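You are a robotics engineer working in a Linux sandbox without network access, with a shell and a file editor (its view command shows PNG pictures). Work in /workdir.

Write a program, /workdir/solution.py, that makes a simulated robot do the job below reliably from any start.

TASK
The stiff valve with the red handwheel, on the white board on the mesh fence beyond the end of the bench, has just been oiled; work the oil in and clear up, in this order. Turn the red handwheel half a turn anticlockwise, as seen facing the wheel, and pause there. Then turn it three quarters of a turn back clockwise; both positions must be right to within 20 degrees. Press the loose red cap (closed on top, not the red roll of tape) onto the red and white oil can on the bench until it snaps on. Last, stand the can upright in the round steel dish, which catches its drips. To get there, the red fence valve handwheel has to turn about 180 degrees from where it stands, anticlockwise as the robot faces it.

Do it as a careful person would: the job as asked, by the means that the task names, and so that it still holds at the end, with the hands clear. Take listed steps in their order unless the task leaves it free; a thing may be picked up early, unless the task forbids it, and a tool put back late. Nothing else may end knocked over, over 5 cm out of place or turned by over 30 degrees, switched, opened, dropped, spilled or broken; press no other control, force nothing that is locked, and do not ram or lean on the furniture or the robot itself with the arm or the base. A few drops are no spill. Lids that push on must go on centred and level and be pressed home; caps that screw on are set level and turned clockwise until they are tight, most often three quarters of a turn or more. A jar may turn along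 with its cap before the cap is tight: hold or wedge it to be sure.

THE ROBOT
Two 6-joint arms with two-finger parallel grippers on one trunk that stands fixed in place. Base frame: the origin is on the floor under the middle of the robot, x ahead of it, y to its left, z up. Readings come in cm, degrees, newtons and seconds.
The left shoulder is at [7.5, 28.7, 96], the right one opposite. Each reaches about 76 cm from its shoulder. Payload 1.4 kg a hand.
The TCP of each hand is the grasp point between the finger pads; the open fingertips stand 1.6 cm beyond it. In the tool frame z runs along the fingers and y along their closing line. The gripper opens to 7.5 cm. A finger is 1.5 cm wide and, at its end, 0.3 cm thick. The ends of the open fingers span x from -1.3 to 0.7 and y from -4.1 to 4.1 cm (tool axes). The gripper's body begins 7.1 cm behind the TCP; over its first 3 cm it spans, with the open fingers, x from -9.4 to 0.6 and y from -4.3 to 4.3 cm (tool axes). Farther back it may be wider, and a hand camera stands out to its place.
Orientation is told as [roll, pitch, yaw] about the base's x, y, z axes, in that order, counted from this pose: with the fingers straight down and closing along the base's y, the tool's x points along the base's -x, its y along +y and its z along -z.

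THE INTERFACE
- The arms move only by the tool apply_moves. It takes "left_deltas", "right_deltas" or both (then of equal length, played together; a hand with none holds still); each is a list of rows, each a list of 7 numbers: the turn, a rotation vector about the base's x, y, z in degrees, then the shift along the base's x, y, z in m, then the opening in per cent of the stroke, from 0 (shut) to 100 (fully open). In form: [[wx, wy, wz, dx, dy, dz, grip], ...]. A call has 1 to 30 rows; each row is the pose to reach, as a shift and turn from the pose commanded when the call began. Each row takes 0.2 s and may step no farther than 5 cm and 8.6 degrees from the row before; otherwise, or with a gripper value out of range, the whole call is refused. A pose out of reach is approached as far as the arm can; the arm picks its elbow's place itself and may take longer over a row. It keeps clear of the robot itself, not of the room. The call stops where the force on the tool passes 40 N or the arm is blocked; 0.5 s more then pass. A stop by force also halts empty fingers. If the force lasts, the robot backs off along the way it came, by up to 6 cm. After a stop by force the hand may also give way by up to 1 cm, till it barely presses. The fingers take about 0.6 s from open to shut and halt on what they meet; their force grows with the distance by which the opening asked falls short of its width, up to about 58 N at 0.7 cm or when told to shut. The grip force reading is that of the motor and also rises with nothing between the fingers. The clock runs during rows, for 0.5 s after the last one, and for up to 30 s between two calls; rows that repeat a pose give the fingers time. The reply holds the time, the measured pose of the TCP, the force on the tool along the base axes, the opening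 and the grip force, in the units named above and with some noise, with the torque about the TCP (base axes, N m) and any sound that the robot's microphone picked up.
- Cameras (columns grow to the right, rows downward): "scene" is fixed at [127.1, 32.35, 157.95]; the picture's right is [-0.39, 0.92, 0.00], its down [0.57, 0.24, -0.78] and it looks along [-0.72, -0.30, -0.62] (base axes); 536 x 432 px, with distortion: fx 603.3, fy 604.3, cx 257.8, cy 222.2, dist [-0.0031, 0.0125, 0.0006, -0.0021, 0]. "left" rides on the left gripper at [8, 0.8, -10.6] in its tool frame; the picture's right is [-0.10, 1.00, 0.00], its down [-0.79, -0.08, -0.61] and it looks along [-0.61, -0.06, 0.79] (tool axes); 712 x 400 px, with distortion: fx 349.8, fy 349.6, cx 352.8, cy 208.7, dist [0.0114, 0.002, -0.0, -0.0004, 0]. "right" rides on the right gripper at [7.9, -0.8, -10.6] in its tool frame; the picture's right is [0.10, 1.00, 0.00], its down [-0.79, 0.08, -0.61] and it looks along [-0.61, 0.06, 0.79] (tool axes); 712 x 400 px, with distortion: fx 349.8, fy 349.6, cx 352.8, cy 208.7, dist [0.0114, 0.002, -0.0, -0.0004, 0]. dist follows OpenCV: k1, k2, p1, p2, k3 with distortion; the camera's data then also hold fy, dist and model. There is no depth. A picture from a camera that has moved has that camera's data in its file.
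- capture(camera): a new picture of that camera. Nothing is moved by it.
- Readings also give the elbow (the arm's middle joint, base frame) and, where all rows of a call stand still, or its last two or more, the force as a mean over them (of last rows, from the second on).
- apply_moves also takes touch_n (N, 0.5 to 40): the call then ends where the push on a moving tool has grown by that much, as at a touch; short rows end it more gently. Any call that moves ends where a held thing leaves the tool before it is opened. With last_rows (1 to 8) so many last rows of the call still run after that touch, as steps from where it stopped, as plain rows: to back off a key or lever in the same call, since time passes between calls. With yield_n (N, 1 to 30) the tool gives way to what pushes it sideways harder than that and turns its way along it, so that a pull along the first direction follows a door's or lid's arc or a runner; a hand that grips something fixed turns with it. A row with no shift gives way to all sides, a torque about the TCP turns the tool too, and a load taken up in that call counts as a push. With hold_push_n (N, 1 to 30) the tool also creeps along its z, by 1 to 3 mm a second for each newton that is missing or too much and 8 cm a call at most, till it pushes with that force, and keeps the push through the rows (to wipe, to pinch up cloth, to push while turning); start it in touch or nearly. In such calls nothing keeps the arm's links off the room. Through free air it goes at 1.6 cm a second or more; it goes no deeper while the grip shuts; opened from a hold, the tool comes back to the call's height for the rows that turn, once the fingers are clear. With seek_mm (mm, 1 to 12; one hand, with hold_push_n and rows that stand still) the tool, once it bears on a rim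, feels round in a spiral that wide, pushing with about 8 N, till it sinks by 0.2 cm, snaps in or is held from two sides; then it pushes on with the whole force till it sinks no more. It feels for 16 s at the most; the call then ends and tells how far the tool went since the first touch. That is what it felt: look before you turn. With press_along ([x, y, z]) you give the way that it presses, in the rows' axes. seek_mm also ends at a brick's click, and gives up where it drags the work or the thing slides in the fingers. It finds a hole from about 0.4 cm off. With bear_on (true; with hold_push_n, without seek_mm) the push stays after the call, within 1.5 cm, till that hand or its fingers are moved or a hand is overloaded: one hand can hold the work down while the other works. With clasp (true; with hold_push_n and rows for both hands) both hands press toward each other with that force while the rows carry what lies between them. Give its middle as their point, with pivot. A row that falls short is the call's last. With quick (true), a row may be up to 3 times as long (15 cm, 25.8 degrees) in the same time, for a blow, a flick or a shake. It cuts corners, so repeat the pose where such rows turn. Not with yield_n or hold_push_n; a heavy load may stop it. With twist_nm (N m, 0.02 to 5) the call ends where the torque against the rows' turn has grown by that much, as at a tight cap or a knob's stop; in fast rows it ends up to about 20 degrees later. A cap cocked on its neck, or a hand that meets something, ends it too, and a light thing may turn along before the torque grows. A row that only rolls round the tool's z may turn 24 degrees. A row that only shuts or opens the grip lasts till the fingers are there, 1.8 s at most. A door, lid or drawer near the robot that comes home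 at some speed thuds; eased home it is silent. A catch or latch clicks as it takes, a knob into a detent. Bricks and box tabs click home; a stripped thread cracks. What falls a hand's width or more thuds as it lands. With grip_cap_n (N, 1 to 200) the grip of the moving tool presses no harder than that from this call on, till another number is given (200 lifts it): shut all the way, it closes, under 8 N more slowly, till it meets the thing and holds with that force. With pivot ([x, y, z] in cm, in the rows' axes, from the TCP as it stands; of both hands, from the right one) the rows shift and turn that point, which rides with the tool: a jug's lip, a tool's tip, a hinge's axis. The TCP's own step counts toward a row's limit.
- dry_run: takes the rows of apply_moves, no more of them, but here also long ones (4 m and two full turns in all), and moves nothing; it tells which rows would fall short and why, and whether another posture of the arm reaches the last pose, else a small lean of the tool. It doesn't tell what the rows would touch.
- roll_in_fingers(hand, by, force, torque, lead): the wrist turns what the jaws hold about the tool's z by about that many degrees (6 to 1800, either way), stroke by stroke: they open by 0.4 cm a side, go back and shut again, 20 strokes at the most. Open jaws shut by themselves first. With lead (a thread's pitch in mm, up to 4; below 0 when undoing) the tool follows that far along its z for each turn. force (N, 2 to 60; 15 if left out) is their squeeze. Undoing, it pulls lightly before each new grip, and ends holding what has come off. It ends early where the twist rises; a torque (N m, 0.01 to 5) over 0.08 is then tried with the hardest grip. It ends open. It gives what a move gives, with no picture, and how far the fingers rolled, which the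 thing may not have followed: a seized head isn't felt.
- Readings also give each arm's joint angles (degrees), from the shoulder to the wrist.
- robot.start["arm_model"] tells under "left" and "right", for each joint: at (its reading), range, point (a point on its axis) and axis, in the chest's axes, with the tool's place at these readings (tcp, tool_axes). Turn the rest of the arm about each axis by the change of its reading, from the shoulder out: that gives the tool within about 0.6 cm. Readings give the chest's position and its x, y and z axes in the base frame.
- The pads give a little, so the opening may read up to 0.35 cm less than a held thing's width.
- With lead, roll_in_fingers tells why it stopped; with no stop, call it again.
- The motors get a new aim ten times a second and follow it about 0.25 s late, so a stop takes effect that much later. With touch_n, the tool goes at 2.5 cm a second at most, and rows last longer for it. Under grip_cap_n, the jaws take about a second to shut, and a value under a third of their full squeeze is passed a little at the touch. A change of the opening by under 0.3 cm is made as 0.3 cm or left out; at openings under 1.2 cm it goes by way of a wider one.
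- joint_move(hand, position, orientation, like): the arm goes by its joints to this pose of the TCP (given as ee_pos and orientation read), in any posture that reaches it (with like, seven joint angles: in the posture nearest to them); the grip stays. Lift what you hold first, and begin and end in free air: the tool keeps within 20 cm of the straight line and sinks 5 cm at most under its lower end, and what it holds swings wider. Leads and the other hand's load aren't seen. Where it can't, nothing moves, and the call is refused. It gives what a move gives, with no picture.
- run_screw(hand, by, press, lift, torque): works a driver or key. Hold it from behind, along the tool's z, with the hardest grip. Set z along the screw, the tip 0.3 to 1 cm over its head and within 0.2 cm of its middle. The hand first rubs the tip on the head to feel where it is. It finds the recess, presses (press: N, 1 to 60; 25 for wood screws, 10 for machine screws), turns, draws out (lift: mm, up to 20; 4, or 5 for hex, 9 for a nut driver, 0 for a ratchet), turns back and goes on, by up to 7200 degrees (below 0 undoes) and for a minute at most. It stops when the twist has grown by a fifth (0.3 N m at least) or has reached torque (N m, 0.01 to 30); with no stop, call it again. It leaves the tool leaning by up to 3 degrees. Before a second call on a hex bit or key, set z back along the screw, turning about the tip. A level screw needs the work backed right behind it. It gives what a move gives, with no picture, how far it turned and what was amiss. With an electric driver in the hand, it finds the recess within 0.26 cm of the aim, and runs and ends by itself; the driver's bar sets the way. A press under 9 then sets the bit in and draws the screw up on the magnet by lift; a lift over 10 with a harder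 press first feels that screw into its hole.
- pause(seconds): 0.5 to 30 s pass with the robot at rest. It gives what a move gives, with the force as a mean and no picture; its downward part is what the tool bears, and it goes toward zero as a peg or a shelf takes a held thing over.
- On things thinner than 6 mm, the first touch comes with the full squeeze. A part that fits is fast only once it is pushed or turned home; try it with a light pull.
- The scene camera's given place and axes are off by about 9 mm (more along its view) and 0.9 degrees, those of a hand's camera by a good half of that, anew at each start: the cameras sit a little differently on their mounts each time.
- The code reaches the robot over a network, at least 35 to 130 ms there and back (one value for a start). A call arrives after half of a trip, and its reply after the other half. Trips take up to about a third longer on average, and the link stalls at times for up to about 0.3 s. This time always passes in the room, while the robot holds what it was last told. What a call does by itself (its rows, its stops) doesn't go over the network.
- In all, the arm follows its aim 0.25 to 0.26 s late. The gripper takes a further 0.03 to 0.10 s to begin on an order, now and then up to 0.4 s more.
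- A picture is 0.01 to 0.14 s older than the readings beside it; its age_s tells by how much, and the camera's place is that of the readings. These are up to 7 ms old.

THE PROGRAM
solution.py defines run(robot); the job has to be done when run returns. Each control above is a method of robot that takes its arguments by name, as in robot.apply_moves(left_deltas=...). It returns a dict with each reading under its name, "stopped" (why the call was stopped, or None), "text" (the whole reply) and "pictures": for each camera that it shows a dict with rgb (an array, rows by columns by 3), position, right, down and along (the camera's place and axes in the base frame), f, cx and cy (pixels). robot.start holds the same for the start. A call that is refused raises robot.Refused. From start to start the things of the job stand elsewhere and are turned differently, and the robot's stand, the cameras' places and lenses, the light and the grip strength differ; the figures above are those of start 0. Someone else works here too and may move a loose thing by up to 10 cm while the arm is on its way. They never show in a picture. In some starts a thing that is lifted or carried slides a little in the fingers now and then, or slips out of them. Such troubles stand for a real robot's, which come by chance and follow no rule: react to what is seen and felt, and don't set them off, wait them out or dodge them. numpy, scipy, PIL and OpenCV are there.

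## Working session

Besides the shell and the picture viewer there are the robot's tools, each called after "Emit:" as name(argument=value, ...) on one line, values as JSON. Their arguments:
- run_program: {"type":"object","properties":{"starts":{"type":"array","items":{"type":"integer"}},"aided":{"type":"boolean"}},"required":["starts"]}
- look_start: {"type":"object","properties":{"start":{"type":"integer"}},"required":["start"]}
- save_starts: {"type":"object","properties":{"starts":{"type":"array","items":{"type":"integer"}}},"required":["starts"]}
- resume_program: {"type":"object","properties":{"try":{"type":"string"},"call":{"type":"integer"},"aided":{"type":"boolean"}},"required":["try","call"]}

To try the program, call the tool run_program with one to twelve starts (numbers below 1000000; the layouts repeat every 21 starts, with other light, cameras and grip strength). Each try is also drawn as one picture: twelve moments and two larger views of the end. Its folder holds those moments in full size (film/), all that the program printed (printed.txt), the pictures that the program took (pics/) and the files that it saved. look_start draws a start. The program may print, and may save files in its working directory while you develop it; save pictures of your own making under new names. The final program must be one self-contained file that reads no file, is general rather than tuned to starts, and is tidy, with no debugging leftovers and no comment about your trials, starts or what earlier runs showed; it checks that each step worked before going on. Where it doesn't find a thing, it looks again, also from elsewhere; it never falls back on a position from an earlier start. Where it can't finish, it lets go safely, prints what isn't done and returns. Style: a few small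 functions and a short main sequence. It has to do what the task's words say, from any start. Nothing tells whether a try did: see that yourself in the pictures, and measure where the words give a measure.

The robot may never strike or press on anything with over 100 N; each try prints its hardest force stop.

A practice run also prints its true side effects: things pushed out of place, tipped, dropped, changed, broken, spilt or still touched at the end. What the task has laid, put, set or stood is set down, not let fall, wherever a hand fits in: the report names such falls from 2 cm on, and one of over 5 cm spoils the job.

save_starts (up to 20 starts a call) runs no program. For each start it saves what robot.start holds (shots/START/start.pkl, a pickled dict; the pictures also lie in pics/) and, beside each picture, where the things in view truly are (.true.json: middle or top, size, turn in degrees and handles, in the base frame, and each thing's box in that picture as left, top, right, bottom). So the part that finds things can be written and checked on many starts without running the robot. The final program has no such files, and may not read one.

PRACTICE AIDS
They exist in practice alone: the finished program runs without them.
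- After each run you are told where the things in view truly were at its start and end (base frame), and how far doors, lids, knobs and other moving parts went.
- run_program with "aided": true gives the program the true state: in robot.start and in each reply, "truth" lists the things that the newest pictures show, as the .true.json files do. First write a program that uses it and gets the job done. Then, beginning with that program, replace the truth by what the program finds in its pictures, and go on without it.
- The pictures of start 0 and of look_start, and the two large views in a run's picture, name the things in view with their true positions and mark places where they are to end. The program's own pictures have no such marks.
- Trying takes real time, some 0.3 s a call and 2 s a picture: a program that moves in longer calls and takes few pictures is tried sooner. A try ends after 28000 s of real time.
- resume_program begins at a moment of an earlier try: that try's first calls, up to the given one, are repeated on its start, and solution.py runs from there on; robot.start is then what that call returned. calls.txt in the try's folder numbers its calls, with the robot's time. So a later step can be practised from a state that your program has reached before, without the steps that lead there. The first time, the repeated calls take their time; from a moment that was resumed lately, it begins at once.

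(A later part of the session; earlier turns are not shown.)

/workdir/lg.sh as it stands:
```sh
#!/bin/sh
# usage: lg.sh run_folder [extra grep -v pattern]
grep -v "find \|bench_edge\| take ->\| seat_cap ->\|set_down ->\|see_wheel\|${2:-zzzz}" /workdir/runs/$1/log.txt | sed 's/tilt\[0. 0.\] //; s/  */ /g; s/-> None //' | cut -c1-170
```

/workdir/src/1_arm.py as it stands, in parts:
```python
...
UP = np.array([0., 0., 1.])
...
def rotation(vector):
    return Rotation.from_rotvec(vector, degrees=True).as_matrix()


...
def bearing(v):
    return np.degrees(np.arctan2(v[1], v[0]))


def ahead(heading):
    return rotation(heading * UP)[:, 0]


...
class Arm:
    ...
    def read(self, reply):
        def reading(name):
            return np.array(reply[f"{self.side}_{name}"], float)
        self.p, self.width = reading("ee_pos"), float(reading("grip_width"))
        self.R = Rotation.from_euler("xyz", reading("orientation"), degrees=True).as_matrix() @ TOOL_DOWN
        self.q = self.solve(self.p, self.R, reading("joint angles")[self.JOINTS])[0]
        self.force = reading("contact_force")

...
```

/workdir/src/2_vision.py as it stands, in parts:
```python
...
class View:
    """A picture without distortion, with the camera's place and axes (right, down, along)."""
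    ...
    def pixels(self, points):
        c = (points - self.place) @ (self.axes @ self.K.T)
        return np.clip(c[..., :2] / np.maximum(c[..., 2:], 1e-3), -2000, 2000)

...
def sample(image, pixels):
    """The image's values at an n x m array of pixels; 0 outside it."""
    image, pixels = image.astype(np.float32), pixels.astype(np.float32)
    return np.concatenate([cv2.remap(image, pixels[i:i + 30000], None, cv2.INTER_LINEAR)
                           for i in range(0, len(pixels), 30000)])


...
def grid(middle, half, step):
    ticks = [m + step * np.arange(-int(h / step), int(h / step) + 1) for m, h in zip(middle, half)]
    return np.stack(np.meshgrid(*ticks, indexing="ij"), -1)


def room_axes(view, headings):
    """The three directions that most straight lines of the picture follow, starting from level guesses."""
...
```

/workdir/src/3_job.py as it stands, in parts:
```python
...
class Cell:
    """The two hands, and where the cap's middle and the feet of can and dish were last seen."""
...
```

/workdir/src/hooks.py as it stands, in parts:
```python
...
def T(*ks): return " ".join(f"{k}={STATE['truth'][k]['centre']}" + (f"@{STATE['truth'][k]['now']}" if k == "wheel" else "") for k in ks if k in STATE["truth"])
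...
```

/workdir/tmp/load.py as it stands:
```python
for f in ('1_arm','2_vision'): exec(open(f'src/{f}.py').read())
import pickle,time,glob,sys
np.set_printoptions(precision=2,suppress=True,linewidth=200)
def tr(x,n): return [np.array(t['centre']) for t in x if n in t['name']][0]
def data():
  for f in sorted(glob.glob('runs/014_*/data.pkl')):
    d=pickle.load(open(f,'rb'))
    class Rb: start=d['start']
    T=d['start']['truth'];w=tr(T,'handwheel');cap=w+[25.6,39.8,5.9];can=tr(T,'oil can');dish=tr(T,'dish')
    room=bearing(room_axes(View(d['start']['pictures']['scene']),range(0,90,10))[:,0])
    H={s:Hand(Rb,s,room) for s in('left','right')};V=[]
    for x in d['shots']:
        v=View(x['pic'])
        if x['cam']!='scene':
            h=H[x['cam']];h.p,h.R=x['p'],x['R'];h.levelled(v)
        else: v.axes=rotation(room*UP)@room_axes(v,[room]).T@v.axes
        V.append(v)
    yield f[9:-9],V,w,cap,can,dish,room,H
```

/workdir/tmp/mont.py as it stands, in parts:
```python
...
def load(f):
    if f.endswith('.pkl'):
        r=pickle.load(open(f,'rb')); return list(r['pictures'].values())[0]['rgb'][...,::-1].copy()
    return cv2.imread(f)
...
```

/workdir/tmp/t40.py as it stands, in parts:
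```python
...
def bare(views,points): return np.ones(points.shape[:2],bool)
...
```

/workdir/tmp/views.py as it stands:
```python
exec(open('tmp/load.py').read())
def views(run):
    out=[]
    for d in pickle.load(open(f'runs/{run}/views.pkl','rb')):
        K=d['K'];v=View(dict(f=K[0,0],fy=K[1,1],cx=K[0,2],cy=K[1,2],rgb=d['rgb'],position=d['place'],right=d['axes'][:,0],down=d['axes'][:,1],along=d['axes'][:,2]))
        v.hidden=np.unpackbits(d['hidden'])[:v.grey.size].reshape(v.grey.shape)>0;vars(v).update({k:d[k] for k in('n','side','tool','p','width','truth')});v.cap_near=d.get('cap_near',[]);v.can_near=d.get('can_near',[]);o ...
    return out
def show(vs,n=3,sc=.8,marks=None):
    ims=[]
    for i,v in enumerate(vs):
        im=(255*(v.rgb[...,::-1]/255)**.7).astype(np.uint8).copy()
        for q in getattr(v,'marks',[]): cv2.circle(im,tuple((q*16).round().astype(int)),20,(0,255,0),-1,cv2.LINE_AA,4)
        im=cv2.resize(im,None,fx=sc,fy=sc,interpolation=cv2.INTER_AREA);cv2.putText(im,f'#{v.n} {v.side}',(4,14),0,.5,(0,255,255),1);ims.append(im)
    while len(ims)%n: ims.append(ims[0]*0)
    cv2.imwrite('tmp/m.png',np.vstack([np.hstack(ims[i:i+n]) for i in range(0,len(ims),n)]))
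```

```bash
cd /workdir; ./lg.sh 026_start48 "grip | r\|RAISED Failed('the can is not to" | head -40; echo; ./lg.sh 026_start49 "grip | r" | tail -32
```

```text
 14.3 #13 grip | r p[ 40.87 -31.23 67.12] w5.05 F[2. 2. 1.] push0 | can=[60.5, 15.8, 80.1]
 17.9 #15 grip | r p[ 40.72 -31.51 67.48] w7.5 F[-2. -1. 2.] push0 | can=[60.5, 15.8, 80.1]
 23.2 #19 grip | r p[ 40.82 -31.21 67.2 ] w5.12 F[ 0. -0. -0.] push0 | can=[60.5, 15.8, 80.1]
 27.2 #21 grip | r p[ 40.43 -31.45 67.51] w7.5 F[-0. 0. 0.] push0 | can=[60.5, 15.8, 80.1]
 32.5 #25 grip | r p[ 40.83 -31.2 67.25] w5.0 F[ 2. 1. -1.] push0 | can=[60.5, 15.8, 80.1]
 35.9 #27 grip | r p[ 40.65 -31.42 67.58] w7.5 F[-2. -2. 3.] push0 | can=[60.5, 15.8, 80.1]
 40.9 #31 grip | r p[ 40.89 -31.3 67.18] w5.12 F[2. 0. 0.] push0 | can=[60.5, 15.8, 80.1]
 44.4 #33 grip | r p[ 40.68 -31.56 67.52] w7.5 F[-1. -1. 2.] push0 | can=[60.5, 15.8, 80.1]
 50.1 #38 grip | r p[ 40.83 -31.21 67.22] w5.0 F[ 1. 1. -1.] push0 | can=[60.5, 15.8, 80.1]
 53.6 #40 grip | r p[ 40.64 -31.44 67.5 ] w7.5 F[-2. -0. 2.] push0 | can=[60.5, 15.8, 80.1]
 58.6 #44 grip | r p[ 40.82 -31.32 67.27] w5.15 F[0. 1. 0.] push0 | can=[60.5, 15.8, 80.1]
 62.5 #46 grip | r p[ 40.51 -31.46 67.53] w7.5 F[ 0. -0. 0.] push0 | can=[60.5, 15.8, 80.1]
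 63.7 #48 turn_wheel -> Wheel([ 40.53 -31.03 68.11] 13.8 m1.00) | wheel=[40.9, -31.3, 68.4]@541.7
 72.1 #53 grip | r p[ 40.58 -31.59 67.5 ] w5.05 F[ 1. -1. 2.] push0 | can=[60.5, 15.8, 80.1]
 75.7 #55 grip | r p[ 40.89 -31.36 67.17] w7.5 F[ 1. 0. -1.] push0 | can=[60.5, 15.8, 80.1]
 81.0 #59 grip | r p[ 40.57 -31.48 67.52] w5.1 F[-1. -0. 1.] push0 | can=[60.5, 15.8, 80.1]
 84.6 #61 grip | r p[ 40.92 -31.21 67.23] w7.5 F[-0. 1. -0.] push0 | can=[60.5, 15.8, 80.1]
 89.8 #65 grip | r p[ 40.57 -31.44 67.59] w4.95 F[-1. -1. 3.] push0 | can=[60.5, 15.8, 80.1]
 93.4 #67 grip | r p[ 40.9 -31.12 67.27] w7.45 F[-0. 1. 0.] push0 | can=[60.5, 15.8, 80.1]
 98.7 #71 grip | r p[ 40.55 -31.45 67.47] w5.15 F[-0. -3. 3.] push0 | can=[60.5, 15.8, 80.1]
 102.4 #73 grip | r p[ 40.93 -31.28 67.18] w7.45 F[ 1. 1. -0.] push0 | can=[60.5, 15.8, 80.1]
 107.2 #77 grip | r p[ 40.56 -31.52 67.5 ] w4.88 F[-0. -1. 2.] push0 | can=[60.5, 15.8, 80.1]
 110.6 #79 grip | r p[ 40.82 -31.24 67.07] w7.45 F[ 0. 1. -1.] push0 | can=[60.5, 15.8, 80.1]
 115.4 #83 grip | r p[ 40.62 -31.38 67.64] w5.2 F[-1. -1. 3.] push0 | can=[60.5, 15.8, 80.1]
 118.9 #85 grip | r p[ 40.9 -31.12 67.24] w7.5 F[-0. 2. 2.] push0 | can=[60.5, 15.8, 80.1]
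 123.7 #89 grip | r p[ 40.53 -31.5 67.46] w4.85 F[-3. -3. 2.] push0 | can=[60.5, 15.8, 80.1]
 127.1 #91 grip | r p[ 40.77 -31.13 67.11] w7.45 F[0. 1. 0.] push0 | can=[60.5, 15.8, 80.1]
 132.0 #95 grip | r p[ 40.54 -31.39 67.51] w5.2 F[-2. -2. 2.] push0 | can=[60.5, 15.8, 80.1]
 135.4 #97 grip | r p[ 40.85 -31.08 67.14] w7.47 F[ 1. 0. -0.] push0 | can=[60.5, 15.8, 80.1]
 140.2 #101 grip | r p[ 40.54 -31.5 67.46] w4.95 F[-2. -1. 2.] push0 | can=[60.5, 15.8, 80.1]
 143.6 #103 grip | r p[ 40.8 -31.25 67.1 ] w7.5 F[ 0. 1. -0.] push0 | can=[60.5, 15.8, 80.1]
 144.9 #105 turn_wheel -> Wheel([ 40.53 -30.9 68.05] 39.4 m0.99) | wheel=[40.9, -31.3, 68.4]@267.2
 150.3 #107 grip | r p[ 40.93 -31.22 67.39] w7.5 F[-1. -1. 4.] push0 | can=[60.5, 15.8, 80.1]
 159.8 #114 plan_capping -> (left, Grasp(h-0 dip47 z0.4), [61.97 22.08 72. ]) | 
 167.4 #120 can_near -> [61.25 15.6 71.5 ] | can=[60.5, 15.8, 80.1]
 175.7 #126 grip | l p[60.99 15.54 82.86] w6.5 F[ 1. -1. 2.] push0 | cap=[66.5, 8.5, 74.3] can=[60.6, 15.9, 80.1]
 175.7 #126 take_can | can=[60.6, 15.9, 80.1]
 177.7 #128 carry_can | can=[60.4, 15.9, 82.2] dish=[48.8, 25.9, 74.1]
 179.9 #130 carry_can | can=[62.0, 21.5, 82.8] dish=[48.8, 25.9, 74.1]
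 184.9 #136 carry_can | can=[62.7, 21.6, 81.9] dish=[48.8, 25.9, 74.1]

 156.5 #112 plan_capping -> (left, Grasp(h4 dip35 z0.4), None) | 
 167.3 #119 cap_near -> Cap([71.19 12.06 73.04] m0.96) | cap=[70.0, 12.0, 74.3]
 173.1 #123 grip | l p[71.12 11.94 73.62] w6.41 F[ 1. -1. 1.] push0 | cap=[70.2, 11.7, 74.3] can=[60.7, 22.6, 80.1]
 176.7 #126 cap_near -> Cap([67.06 12.07 90.98] tilt[-0.95 -0.77] m0.96) | cap=[66.2, 12.0, 92.0]
 181.9 #133 cap_near -> Cap([52.03 24.09 93.03] tilt[ 0.54 -0.57] m0.94) | cap=[51.2, 24.0, 94.3]
 181.9 #133 can_near -> [61.7 22.61 70.66] | can=[60.7, 22.6, 80.1]
 186.6 #138 cap_near -> Cap([61.59 22.59 88.58] tilt[0. 0.17] m0.94) | cap=[60.9, 22.5, 89.9]
 186.6 #138 can_near | can=[60.7, 22.6, 80.1]
 194.6 #148 bear_down | l p[61.55 22.56 86.64] w6.38 F[-1. 1. 9.] push4 | cap=[60.9, 22.6, 87.4] can=[60.8, 22.6, 80.1]
 199.9 !! heard: snap
 199.9 #154 bear_down | l p[61.47 22.62 86.38] w6.38 F[-4. 1. 15.] push12 | cap=[60.9, 22.6, 87.3] can=[60.8, 22.6, 80.1]
 202.8 #156 grip | l p[61.6 22.59 86.59] w7.48 F[3. 0. 0.] push0 | cap=[60.8, 22.6, 87.3] can=[60.8, 22.6, 80.1]
 205.4 #158 withdraw | l p[56.68 23.26 92.9 ] w7.48 F[ 1. 1. -3.] push0 | cap=[60.8, 22.6, 87.3] can=[60.8, 22.6, 80.1]
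 205.4 #158 press | l p[56.68 23.26 92.9 ] w7.48 F[ 1. 1. -3.] push0 | cap=[60.8, 22.6, 87.3] can=[60.8, 22.6, 80.1]
 215.8 #170 cap_near -> Cap([62.01 22.62 85.78] m0.92) | cap=[60.8, 22.6, 87.3]
 224.9 #178 grip | l p[61.84 22.67 81.84] w6.5 F[-2. 0. 2.] push0 | cap=[60.8, 22.5, 87.3] can=[60.8, 22.5, 80.1]
 224.9 #178 take_can | can=[60.8, 22.5, 80.1]
 227.2 !! stopped in row 5 (left hand): the held thing left the tool; the commanded pose is now the 
 227.2 #179 carry_can RAISED Failed('stopped in row 5 (left hand): the held thing left the tool; the commanded pose is now the measured one')
 229.0 #180 grip | l p[62.94 22.52 89.34] w7.51 F[ 1. -0. -0.] push0 | cap=[59.3, 23.1, 87.3] can=[59.3, 23.1, 80.1]
 231.3 #182 withdraw | l p[57.3 22.6 92.63] w7.51 F[-0. 1. -4.] push0 | cap=[59.3, 23.1, 87.3] can=[59.3, 23.1, 80.1]
 242.2 #194 cap_near -> Cap([60.68 23.12 85.71] m0.87) | cap=[59.3, 23.1, 87.3]
 249.0 #199 grip | l p[60.48 23.12 81.74] w6.47 F[-3. 0. 1.] push0 | cap=[59.3, 23.2, 87.3] can=[59.3, 23.1, 80.1]
 249.0 #199 take_can | can=[59.3, 23.1, 80.1]
 252.1 #202 carry_can | can=[59.2, 23.2, 85.9] dish=[50.7, 36.3, 74.1]
 252.1 #205 rim_over_tcp -> 1.70 | can=[59.2, 23.2, 85.9]
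 255.5 #206 carry_can | can=[51.1, 36.6, 85.8] dish=[50.7, 36.3, 74.1]
 255.5 #209 rim_over_tcp -> 1.00 | can=[51.1, 36.6, 85.8]
 259.1 #212 carry_can | can=[50.9, 36.7, 81.9] dish=[50.7, 36.3, 74.1]
 265.3 #220 bear_down | l p[51.82 36.6 83.74] w6.47 F[-4. -0. 4.] push3 | cap=[50.7, 36.6, 88.7] can=[50.7, 36.6, 81.5]
 267.7 #222 grip | l p[51.84 36.54 83.8 ] w7.48 F[ 2. 0. -0.] push0 | cap=[50.7, 36.6, 88.7] can=[50.7, 36.6, 81.5]
 270.6 #224 withdraw | l p[46.31 35.82 92.82] w7.48 F[-1. -0. -3.] push0 | cap=[50.7, 36.6, 88.7] can=[50.7, 36.6, 81.5]
```

View /workdir/runs/026_start48/film.png

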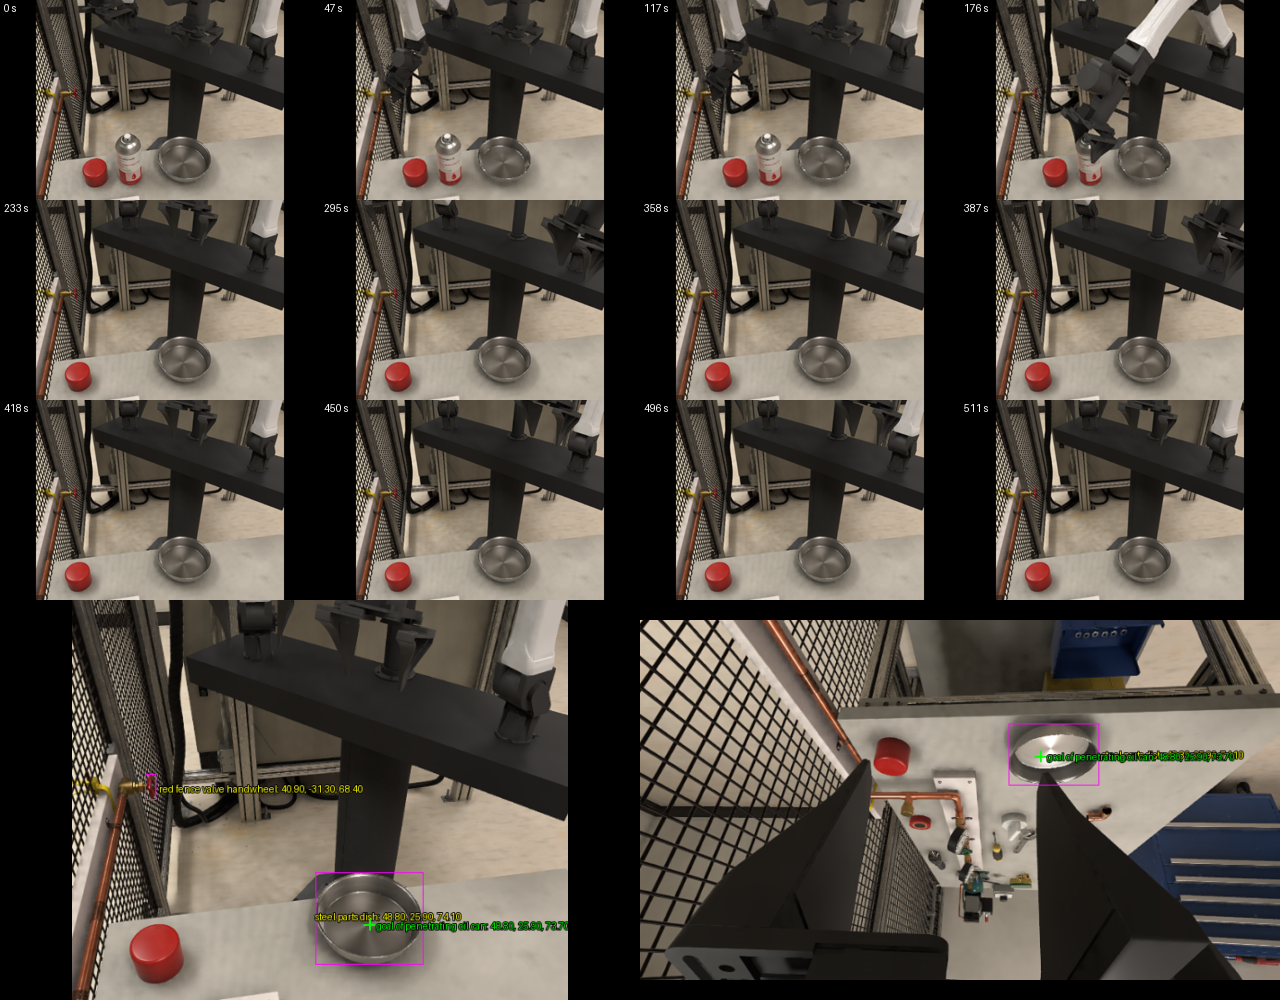

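```bash
cd /workdir; awk '$1>=124 && $1<=165' runs/026_start48/moves.txt | sed 's/  */ /g' | cut -c1-200; grep -n "" runs/026_start48/log.txt | sed -n 60,80p | sed 's/  */ /g'| cut -c1-200
```

```text
124 172.5 l 1 [61.13, 15.69, 82.97] e82 w 7.5 g 0.1 F [-4. 1. 0.] push 0.0 cap=[66.5, 8.5, 74.3] can=[60.5, 15.8, 80.1]
125 173.3 l 1 [60.99, 15.63, 82.85] e82 w 7.5 g 0.0 F [-4. 1. 1.] push 0.0 cap=[66.5, 8.5, 74.3] can=[60.5, 15.8, 80.1]
126 175.7 l 7 [60.99, 15.54, 82.86] e82 w 6.5 g 45.2 F [ 1. -1. 2.] push 0.0 cap=[66.5, 8.5, 74.3] can=[60.6, 15.9, 80.1]
127 176.9 l 3 [60.36, 15.7, 83.19] e79 w 6.5 g 44.9 F [-1. 0. -5.] push -2.5 cap=[66.5, 8.5, 74.3] can=[59.7, 16.1, 80.2]
128 177.7 l 1 [60.91, 15.5, 85.15] e79 w 6.5 g 44.8 F [ 4. -0. -3.] push -2.5 cap=[66.5, 8.5, 74.3] can=[60.4, 15.9, 82.2]
129 179.2 l 4 [62.35, 21.05, 85.52] e79 w 6.5 g 45.1 F [-8. 0. -4.] push -2.5 cap=[66.5, 8.5, 74.3] can=[61.8, 21.3, 82.7]
130 179.9 l 1 [62.54, 21.46, 85.67] e79 w 6.5 g 44.8 F [ 2. -1. -3.] push -2.5 cap=[66.5, 8.5, 74.3] can=[62.0, 21.5, 82.8]
131 180.8 l 1 [63.02, 21.57, 85.47] e80 w 6.5 g 45.2 F [ 2. -1. 0.] push -2.5 cap=[66.5, 8.5, 74.3] can=[62.6, 21.6, 82.7]
132 181.7 l 1 [62.82, 21.51, 84.7] e80 w 6.5 g 44.5 F [-1. 0. 1.] push -2.5 cap=[66.5, 8.5, 74.3] can=[62.4, 21.6, 81.9]
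133 182.5 l 1 [63.03, 21.49, 84.68] e80 w 6.5 g 44.9 F [-1. 0. 2.] push -2.5 cap=[66.5, 8.5, 74.3] can=[62.6, 21.6, 81.9]
134 183.3 l 1 [63.02, 21.51, 84.65] e80 w 6.5 g 44.5 F [-2. -1. 3.] push -2.5 cap=[66.5, 8.5, 74.3] can=[62.6, 21.6, 81.9]
135 184.1 l 1 [63.01, 21.51, 84.6] e80 w 6.5 g 44.9 F [-8. 1. 3.] push -2.5 cap=[66.5, 8.5, 74.3] can=[62.6, 21.6, 81.9]
136 184.9 l 1 [62.99, 21.47, 84.56] e80 w 6.5 g 45.0 F [-4. -0. 6.] push -2.5 cap=[66.5, 8.5, 74.3] can=[62.7, 21.6, 81.9]
137 185.8 l 1 [62.95, 21.46, 84.63] e79 w 6.5 g 44.9 F [-5. 1. 1.] push -2.5 cap=[66.5, 8.5, 74.3] can=[62.6, 21.6, 81.9]
138 186.6 l 1 [62.93, 21.4, 84.6] e79 w 6.5 g 44.9 F [-0. -1. 3.] push -1.8 cap=[66.5, 8.5, 74.3] can=[62.6, 21.6, 81.9]
139 187.4 l 1 [62.85, 21.49, 84.57] e79 w 6.5 g 45.0 F [-2. 1. 3.] push -1.1 cap=[66.5, 8.5, 74.3] can=[62.6, 21.6, 81.9]
140 188.2 l 1 [62.75, 21.44, 84.54] e79 w 6.5 g 45.3 F [-3. 0. 3.] push -0.4 cap=[66.5, 8.5, 74.3] can=[62.5, 21.6, 81.9]
141 189.0 l 1 [62.7, 21.45, 84.49] e79 w 6.5 g 45.2 F [-5. 1. 3.] push 0.3 cap=[66.5, 8.5, 74.3] can=[62.5, 21.6, 81.9]
142 189.8 l 1 [62.65, 21.43, 84.48] e79 w 6.5 g 45.0 F [-1. 0. 4.] push 1.0 cap=[66.5, 8.5, 74.3] can=[62.5, 21.6, 81.9]
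143 190.7 l 1 [62.51, 21.32, 84.42] e80 w 6.5 g 44.5 F [-6. 1. 5.] push 1.7 cap=[66.5, 8.5, 74.3] can=[62.4, 21.6, 81.8]
144 191.5 l 1 [62.44, 21.54, 84.4] e79 w 6.5 g 44.5 F [-5. 2. 6.] push 2.4 cap=[66.5, 8.5, 74.3] can=[62.3, 21.6, 81.8]
145 192.5 l 2 [62.54, 21.42, 84.61] e79 w 6.5 g 44.5 F [ 3. -1. 0.] push 0.0 cap=[66.5, 8.5, 74.3] can=[62.3, 21.6, 81.8]
146 194.2 l 4 [62.52, 21.45, 84.57] e79 w 7.5 g 0.1 F [-1. 0. 0.] push 0.0 cap=[70.0, 5.7, 74.3] can=[47.3, -26.9, 9.8] heard: thud
147 195.8 l 5 [58.58, 22.1, 88.34] e90 w 7.5 g 0.0 F [ 6. -0. 0.] push 0.0 cap=[70.0, 5.7, 74.3] can=[24.6, -17.9, 3.3] heard: thud
148 197.0 l 3 [58.22, 22.13, 93.58] e82 w 7.5 g 0.0 F [-1. 1. -3.] push 0.0 cap=[70.0, 5.7, 74.3] can=[22.4, -15.9, 3.3]
149 199.6 l 10 [32.27, 26.08, 106.03] e92 w 7.5 g 0.0 F [ 2. -1. 2.] push 0.0 cap=[70.0, 5.7, 74.3] can=[22.4, -15.9, 3.3]
150 200.4 r 1 [35.11, -9.9, 104.78] e88 w 7.5 g 0.0 F [4. 2. 4.] push 0.0 cap=[70.0, 5.7, 74.3] can=[22.4, -15.9, 3.3]
154 203.9 l 5 [39.9, 35.93, 104.03] e80 w 7.5 g 0.1 F [-5. -2. -4.] push 0.0 cap=[70.0, 5.7, 74.3] can=[22.4, -15.9, 3.3]
155 205.6 r 5 [45.96, -18.22, 102.3] e67 w 7.5 g 0.1 F [-7. -1. -4.] push 0.0 cap=[70.0, 5.7, 74.3] can=[22.4, -15.9, 3.3]
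159 211.3 l 8 [34.14, 15.9, 103.97] e86 w 7.5 g 0.0 F [ 4. -1. 3.] push 0.0 cap=[70.0, 5.7, 74.3] can=[22.4, -15.9, 3.3]
160 213.2 r 6 [32.02, -7.92, 102.84] e93 w 7.5 g 0.1 F [ 0. -1. 0.] push 0.0 cap=[70.0, 5.7, 74.3] can=[22.4, -15.9, 3.3]
164 219.1 l 4 [32.32, 25.95, 106.19] e92 w 7.5 g 0.0 F [ 2. -2. 2.] push 0.0 cap=[70.0, 5.7, 74.3] can=[22.4, -15.9, 3.3]
165 220.3 r 3 [34.92, -9.98, 104.92] e89 w 7.5 g 0.1 F [-5. -3. -5.] push 0.0 cap=[70.0, 5.7, 74.3] can=[22.4, -15.9, 3.3]
60: 167.4 #120 can_near -> [61.25 15.6 71.5 ] | can=[60.5, 15.8, 80.1]
61: 175.7 #126 grip -> None | l p[60.99 15.54 82.86] w6.5 F[ 1. -1. 2.] push0 | cap=[66.5, 8.5, 74.3] can=[60.6, 15.9, 80.1]
62: 175.7 #126 take -> None | l p[60.99 15.54 82.86] w6.5 F[ 1. -1. 2.] push0 | cap=[66.5, 8.5, 74.3] can=[60.6, 15.9, 80.1]
63: 175.7 #126 take_can -> None | can=[60.6, 15.9, 80.1]
64: 177.7 #128 carry_can -> None | can=[60.4, 15.9, 82.2] dish=[48.8, 25.9, 74.1]
65: 179.9 #130 carry_can -> None | can=[62.0, 21.5, 82.8] dish=[48.8, 25.9, 74.1]
66: 184.9 #136 carry_can -> None | can=[62.7, 21.6, 81.9] dish=[48.8, 25.9, 74.1]
67: 191.5 #144 bear_down -> None | l p[62.44 21.54 84.4 ] w6.5 F[-5. 2. 6.] push3 | cap=[66.5, 8.5, 74.3] can=[62.3, 21.6, 81.8]
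68: 194.2 !! heard: thud
69: 194.2 #146 grip -> None | l p[62.52 21.45 84.57] w7.5 F[-1. 0. 0.] push0 | cap=[70.0, 5.7, 74.3] can=[47.3, -26.9, 9.8]
70: 195.8 !! heard: thud
71: 197.0 #148 withdraw -> None | l p[58.22 22.13 93.58] w7.5 F[-1. 1. -3.] push0 | cap=[70.0, 5.7, 74.3] can=[22.4, -15.9, 3.3]
72: 197.0 #148 set_down -> None | l p[58.22 22.13 93.58] w7.5 F[-1. 1. -3.] push0 | can=[22.4, -15.9, 3.3] dish=[48.8, 25.9, 74.1]
73: 200.4 #153 find cap -> [69.58 5.91 74.3 ] | cap=[70.0, 5.7, 74.3] can=[22.4, -15.9, 3.3] dish=[48.8, 25.9, 74.1]
74: 200.4 #153 find can -> None | cap=[70.0, 5.7, 74.3] can=[22.4, -15.9, 3.3] dish=[48.8, 25.9, 74.1]
75: 200.4 #153 find dish -> [48.74 25.93 72. ] | cap=[70.0, 5.7, 74.3] can=[22.4, -15.9, 3.3] dish=[48.8, 25.9, 74.1]
76: 205.6 #158 find cap -> [69.46 6.13 74.3 ] | cap=[70.0, 5.7, 74.3] can=[22.4, -15.9, 3.3] dish=[48.8, 25.9, 74.1]
77: 205.6 #158 find can -> None | cap=[70.0, 5.7, 74.3] can=[22.4, -15.9, 3.3] dish=[48.8, 25.9, 74.1]
78: 205.6 #158 find dish -> [48.73 25.93 72. ] | cap=[70.0, 5.7, 74.3] can=[22.4, -15.9, 3.3] dish=[48.8, 25.9, 74.1]
79: 213.2 #163 find cap -> [69.55 6.06 74.3 ] | cap=[70.0, 5.7, 74.3] can=[22.4, -15.9, 3.3] dish=[48.8, 25.9, 74.1]
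80: 213.2 #163 find can -> None | cap=[70.0, 5.7, 74.3] can=[22.4, -15.9, 3.3] dish=[48.8, 25.9, 74.1]
```

```bash
cd /workdir; ls runs/026_start48/pics | sed -n 20,40p; cat > tmp/a.py <<'E'
exec(open('tmp/views.py').read())
vs=[v for v in views('026_start48') if 108<=v.n<=120]
for v in vs:
    v.marks=v.pixels(np.array([62.,22.,72])+[3.3*ahead(a) for a in range(0,360,20)])
show(vs,2,1)
E
python tmp/a.py
```

```text
035_right.png
042_right.json
042_right.png
051_right.json
051_right.png
059_right.json
059_right.png
061_right.json
061_right.png
070_right.json
070_right.png
078_right.json
078_right.png
085_right.json
085_right.png
092_right.json
092_right.png
100_right.json
100_right.png
107_right.json
107_right.png
```

View /workdir/tmp/m.png

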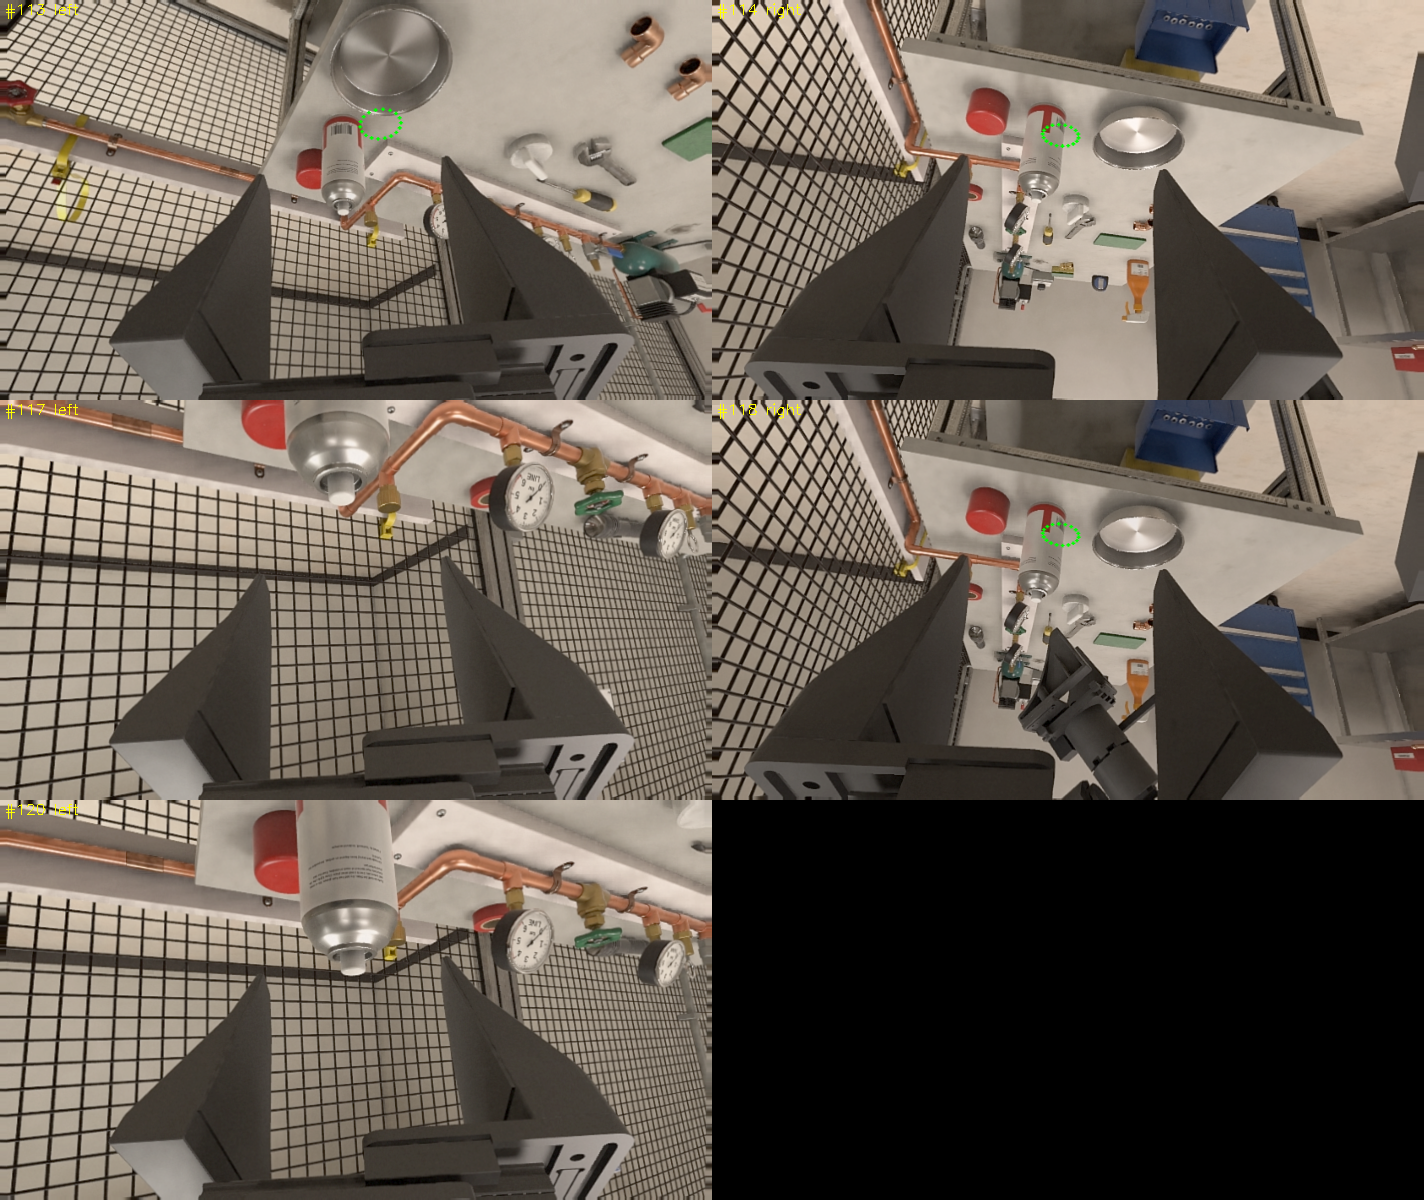

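```bash
cd /workdir; cat tmp/load.py; cat tmp/t40.py; cat tmp/lay.py | head -30; grep -h plan_capping runs/026_*/log.txt | sed 's/  */ /g'; ls shots | tr '\n' ' '
```

```text
for f in ('1_arm','2_vision'): exec(open(f'src/{f}.py').read())
import pickle,time,glob,sys
np.set_printoptions(precision=2,suppress=True,linewidth=200)
def tr(x,n): return [np.array(t['centre']) for t in x if n in t['name']][0]
def data():
  for f in sorted(glob.glob('runs/014_*/data.pkl')):
    d=pickle.load(open(f,'rb'))
    class Rb: start=d['start']
    T=d['start']['truth'];w=tr(T,'handwheel');cap=w+[25.6,39.8,5.9];can=tr(T,'oil can');dish=tr(T,'dish')
    room=bearing(room_axes(View(d['start']['pictures']['scene']),range(0,90,10))[:,0])
    H={s:Hand(Rb,s,room) for s in('left','right')};V=[]
    for x in d['shots']:
        v=View(x['pic'])
        if x['cam']!='scene':
            h=H[x['cam']];h.p,h.R=x['p'],x['R'];h.levelled(v)
        else: v.axes=rotation(room*UP)@room_axes(v,[room]).T@v.axes
        V.append(v)
    yield f[9:-9],V,w,cap,can,dish,room,H
exec(open('tmp/load.py').read());exec(open('src/3_job.py').read())
import subprocess,re
st=pickle.load(open('shots/0/start.pkl','rb'))
class Rb: start=st
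def bare(views,points): return np.ones(points.shape[:2],bool)
for l in subprocess.run(['python3','tmp/lay.py'],capture_output=True,text=True).stdout.splitlines()[:21]:
    cap,can,dish=[np.array(x.split(),float) for x in re.findall(r'\[(.*?)\]',l)]
    c=Cell.__new__(Cell);c.left,c.right=c.hands=[Hand(Rb,s,45) for s in('left','right')]
    c.cap,c.can,c.dish=np.r_[cap,74.3],np.r_[can,72],np.r_[dish,72];c.edges=[(np.r_[cap-5.3,72],ahead(225))]
    t=time.time()
    try:
        h,g,spot=plan_capping(c,None);r=(h.side,'sw%.0f'%(g.heading-bearing(c.cap-h.base)),g.dip,float(g.offset[2]),None if spot is None else (spot-c.can)[:2],'elbow',h.joints(c.cap+g.offset,leaning(g.heading,g.dip))[2].round())
    except Failed as e: r=e
    print(l.split()[0],*r,'%.1fs'%(time.time()-t))
import json,glob,numpy as np
for s in range(21):
    T={}
    for f in glob.glob(f'shots/{s}/pics/*.true.json')+glob.glob(f'shots/{s+21}/pics/*.true.json'):
        t=json.load(open(f)); t=t['things'] if isinstance(t,dict) else t
        for x in t: T.setdefault(x['name'],x)
    g=lambda n:[np.array(v.get('centre',v.get('top')))[:2] for k,v in T.items() if n in k][0]
    w=g('handwheel');cap=w+[25.6,39.8];can=g('oil can');d=g('dish')
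    rl=lambda p:np.linalg.norm(p-[6,30]);rr=lambda p:np.linalg.norm(p-[6,-30])
    u=np.array([-1,1])/2**.5;n=np.array([1,1])/2**.5
    print(s,'cap',cap.round(1),'L%.0f R%.0f'%(rl(cap),rr(cap)),'can',can,'L%.0f R%.0f'%(rl(can),rr(can)),'u,n %.1f %.1f'%((can-cap)@u,(can-cap)@n),'dish',d,'L%.0f'%rl(d),'u,n %.1f %.1f'%((d-cap)@u,(d-cap)@n),'can-dish %.1f'%np.linalg.norm(d-can))
print([(k,v.get('centre'),v.get('size')) for k,v in T.items()],cap)
 155.6 #113 plan_capping -> (right, Grasp(h23 dip32 z0.4), None) | 
 173.6 #128 plan_capping -> (left, Grasp(h-16 dip47 z0.4), None) | 
 153.3 #112 plan_capping -> (left, Grasp(h5 dip38 z0.4), [60.3 14.26 72. ]) | 
 190.8 #148 plan_capping -> (left, Grasp(h-5 dip38 z0.4), None) | 
 164.0 #114 plan_capping -> (left, Grasp(h-11 dip35 z0.9), [63.82 20.05 72. ]) | 
 208.6 #153 plan_capping -> (left, Grasp(h-21 dip38 z0.4), None) | 
 164.7 #113 plan_capping -> (left, Grasp(h-11 dip35 z0.9), [63.77 20.43 72. ]) | 
 214.8 #155 plan_capping -> (right, Grasp(h29 dip26 z0.4), [55.29 20.42 72. ]) | 
 259.5 #192 plan_capping -> (right, Grasp(h29 dip26 z0.4), None) | 
 161.1 #113 plan_capping -> (left, Grasp(h-16 dip41 z0.4), None) | 
 159.8 #114 plan_capping -> (left, Grasp(h-0 dip47 z0.4), [61.97 22.08 72. ]) | 
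 156.5 #112 plan_capping -> (left, Grasp(h4 dip35 z0.4), None) | 
 167.0 #120 plan_capping -> (left, Grasp(h-5 dip44 z0.4), None) | 
 159.5 #116 plan_capping -> (left, Grasp(h-15 dip38 z0.4), None) | 
 153.7 #115 plan_capping -> (left, Grasp(h-10 dip50 z0.4), None) | 
0 1 10 11 12 13 14 15 16 17 18 19 2 20 21 22 23 24 25 26 27 28 29 3 30 31 32 33 34 35 36 37 38 39 4 5 6 7 8 9 
```

```bash
cd /workdir; cat > tmp/sv.py <<'E'
exec(open('tmp/views.py').read())
import json,glob
from PIL import Image
def scene_views(run):
    out={}
    for f in sorted(glob.glob(f'runs/{run}/pics/*_scene.json')):
        out[int(f.split('/')[-1][:3])]=f
    return out
E
cat > tmp/a.py <<'E'
exec(open('tmp/sv.py').read())
print(scene_views('026_start48')); print(open(list(scene_views('026_start48').values())[0]).read()[:900])
E
python tmp/a.py
```

```text
{0: 'runs/026_start48/pics/000_scene.json', 137: 'runs/026_start48/pics/137_scene.json', 141: 'runs/026_start48/pics/141_scene.json', 179: 'runs/026_start48/pics/179_scene.json', 184: 'runs/026_start48/pics/184_scene.json', 189: 'runs/026_start48/pics/189_scene.json', 194: 'runs/026_start48/pics/194_scene.json', 199: 'runs/026_start48/pics/199_scene.json', 204: 'runs/026_start48/pics/204_scene.json', 209: 'runs/026_start48/pics/209_scene.json', 214: 'runs/026_start48/pics/214_scene.json', 219: 'runs/026_start48/pics/219_scene.json', 224: 'runs/026_start48/pics/224_scene.json', 229: 'runs/026_start48/pics/229_scene.json', 234: 'runs/026_start48/pics/234_scene.json', 239: 'runs/026_start48/pics/239_scene.json', 244: 'runs/026_start48/pics/244_scene.json', 249: 'runs/026_start48/pics/249_scene.json', 254: 'runs/026_start48/pics/254_scene.json', 259: 'runs/026_start48/pics/259_scene.json', 264: 'runs/026_start48/pics/264_scene.json', 269: 'runs/026_start48/pics/269_scene.json',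 274: 'runs/026_start48/pics/274_scene.json', 279: 'runs/026_start48/pics/279_scene.json', 284: 'runs/026_start48/pics/284_scene.json', 289: 'runs/026_start48/pics/289_scene.json', 294: 'runs/026_start48/pics/294_scene.json', 299: 'runs/026_start48/pics/299_scene.json', 304: 'runs/026_start48/pics/304_scene.json', 309: 'runs/026_start48/pics/309_scene.json', 314: 'runs/026_start48/pics/314_scene.json', 319: 'runs/026_start48/pics/319_scene.json', 324: 'runs/026_start48/pics/324_scene.json', 329: 'runs/026_start48/pics/329_scene.json', 334: 'runs/026_start48/pics/334_scene.json', 339: 'runs/026_start48/pics/339_scene.json', 344: 'runs/026_start48/pics/344_scene.json', 349: 'runs/026_start48/pics/349_scene.json', 354: 'runs/026_start48/pics/354_scene.json', 359: 'runs/026_start48/pics/359_scene.json', 364: 'runs/026_start48/pics/364_scene.json', 369: 'runs/026_start48/pics/369_scene.json', 374: 'runs/026_start48/pics/374_scene.json', 379: 'runs/026_start48/pics/379_scene.json', 384: 'runs/026_start48/pics/384_scene.json'}
{"position": [90.38, 45.47, 131.96], "right": [-0.5835, 0.8121, 0.0], "down": [0.5102, 0.3666, -0.778], "along": [-0.6318, -0.454, -0.6282], "f": 545.7, "cx": 257.8, "cy": 222.2, "fy": 546.6, "dist": [-0.0031, 0.0125, 0.0006, -0.0021, 0], "model": "radial", "age_s": 0.02}
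```

```bash
cd /workdir; cat > tmp/sv.py <<'E'
exec(open('tmp/views.py').read());exec(open('src/3_job.py').read())
import json,glob
from PIL import Image
def pic(f):
    d=json.load(open(f));d['rgb']=np.array(Image.open(f[:-5]+'.png').convert('RGB'));return d
def survey_views(run,k=0):
    """scene,left,right of the k-th Cell.views() call, with truth"""
    fs=sorted(glob.glob(f'runs/{run}/pics/*_scene.json'))
    room=bearing(room_axes(View(pic(fs[0])),range(0,90,10))[:,0])
    sc=View(pic(fs[1+k]));sc.axes=rotation(room*UP)@room_axes(sc,[room]).T@sc.axes
    vs=views(run);pairs=[(a,b) for a,b in zip(vs,vs[1:]) if a.side=='left' and b.side=='right' and b.n==a.n+1]
    return [sc,*pairs[k]]
E
cat > tmp/a.py <<'E'
exec(open('tmp/sv.py').read())
rows=[]
for run in ['026_start48','026_start45','026_start46','026_start44']:
    V=survey_views(run);T=V[2].truth;w=np.array(T['wheel']['centre']);cap=w+[25.6,39.8,5.9]
    g=grid([cap[0]-6,cap[1]+14,72],[20,20,0],.125)[:,:,0][::-1,::-1]
    ims=[sample(v.rgb,v.pixels(g))[...,::-1].astype(np.uint8) for v in V]
    ims+=[np.dstack([bare([v],g)*255 for v in V]).astype(np.uint8)]
    rows.append(np.hstack(ims))
cv2.imwrite('tmp/m.png',np.vstack(rows))
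E
python tmp/a.py
```

```text
(no output)
```

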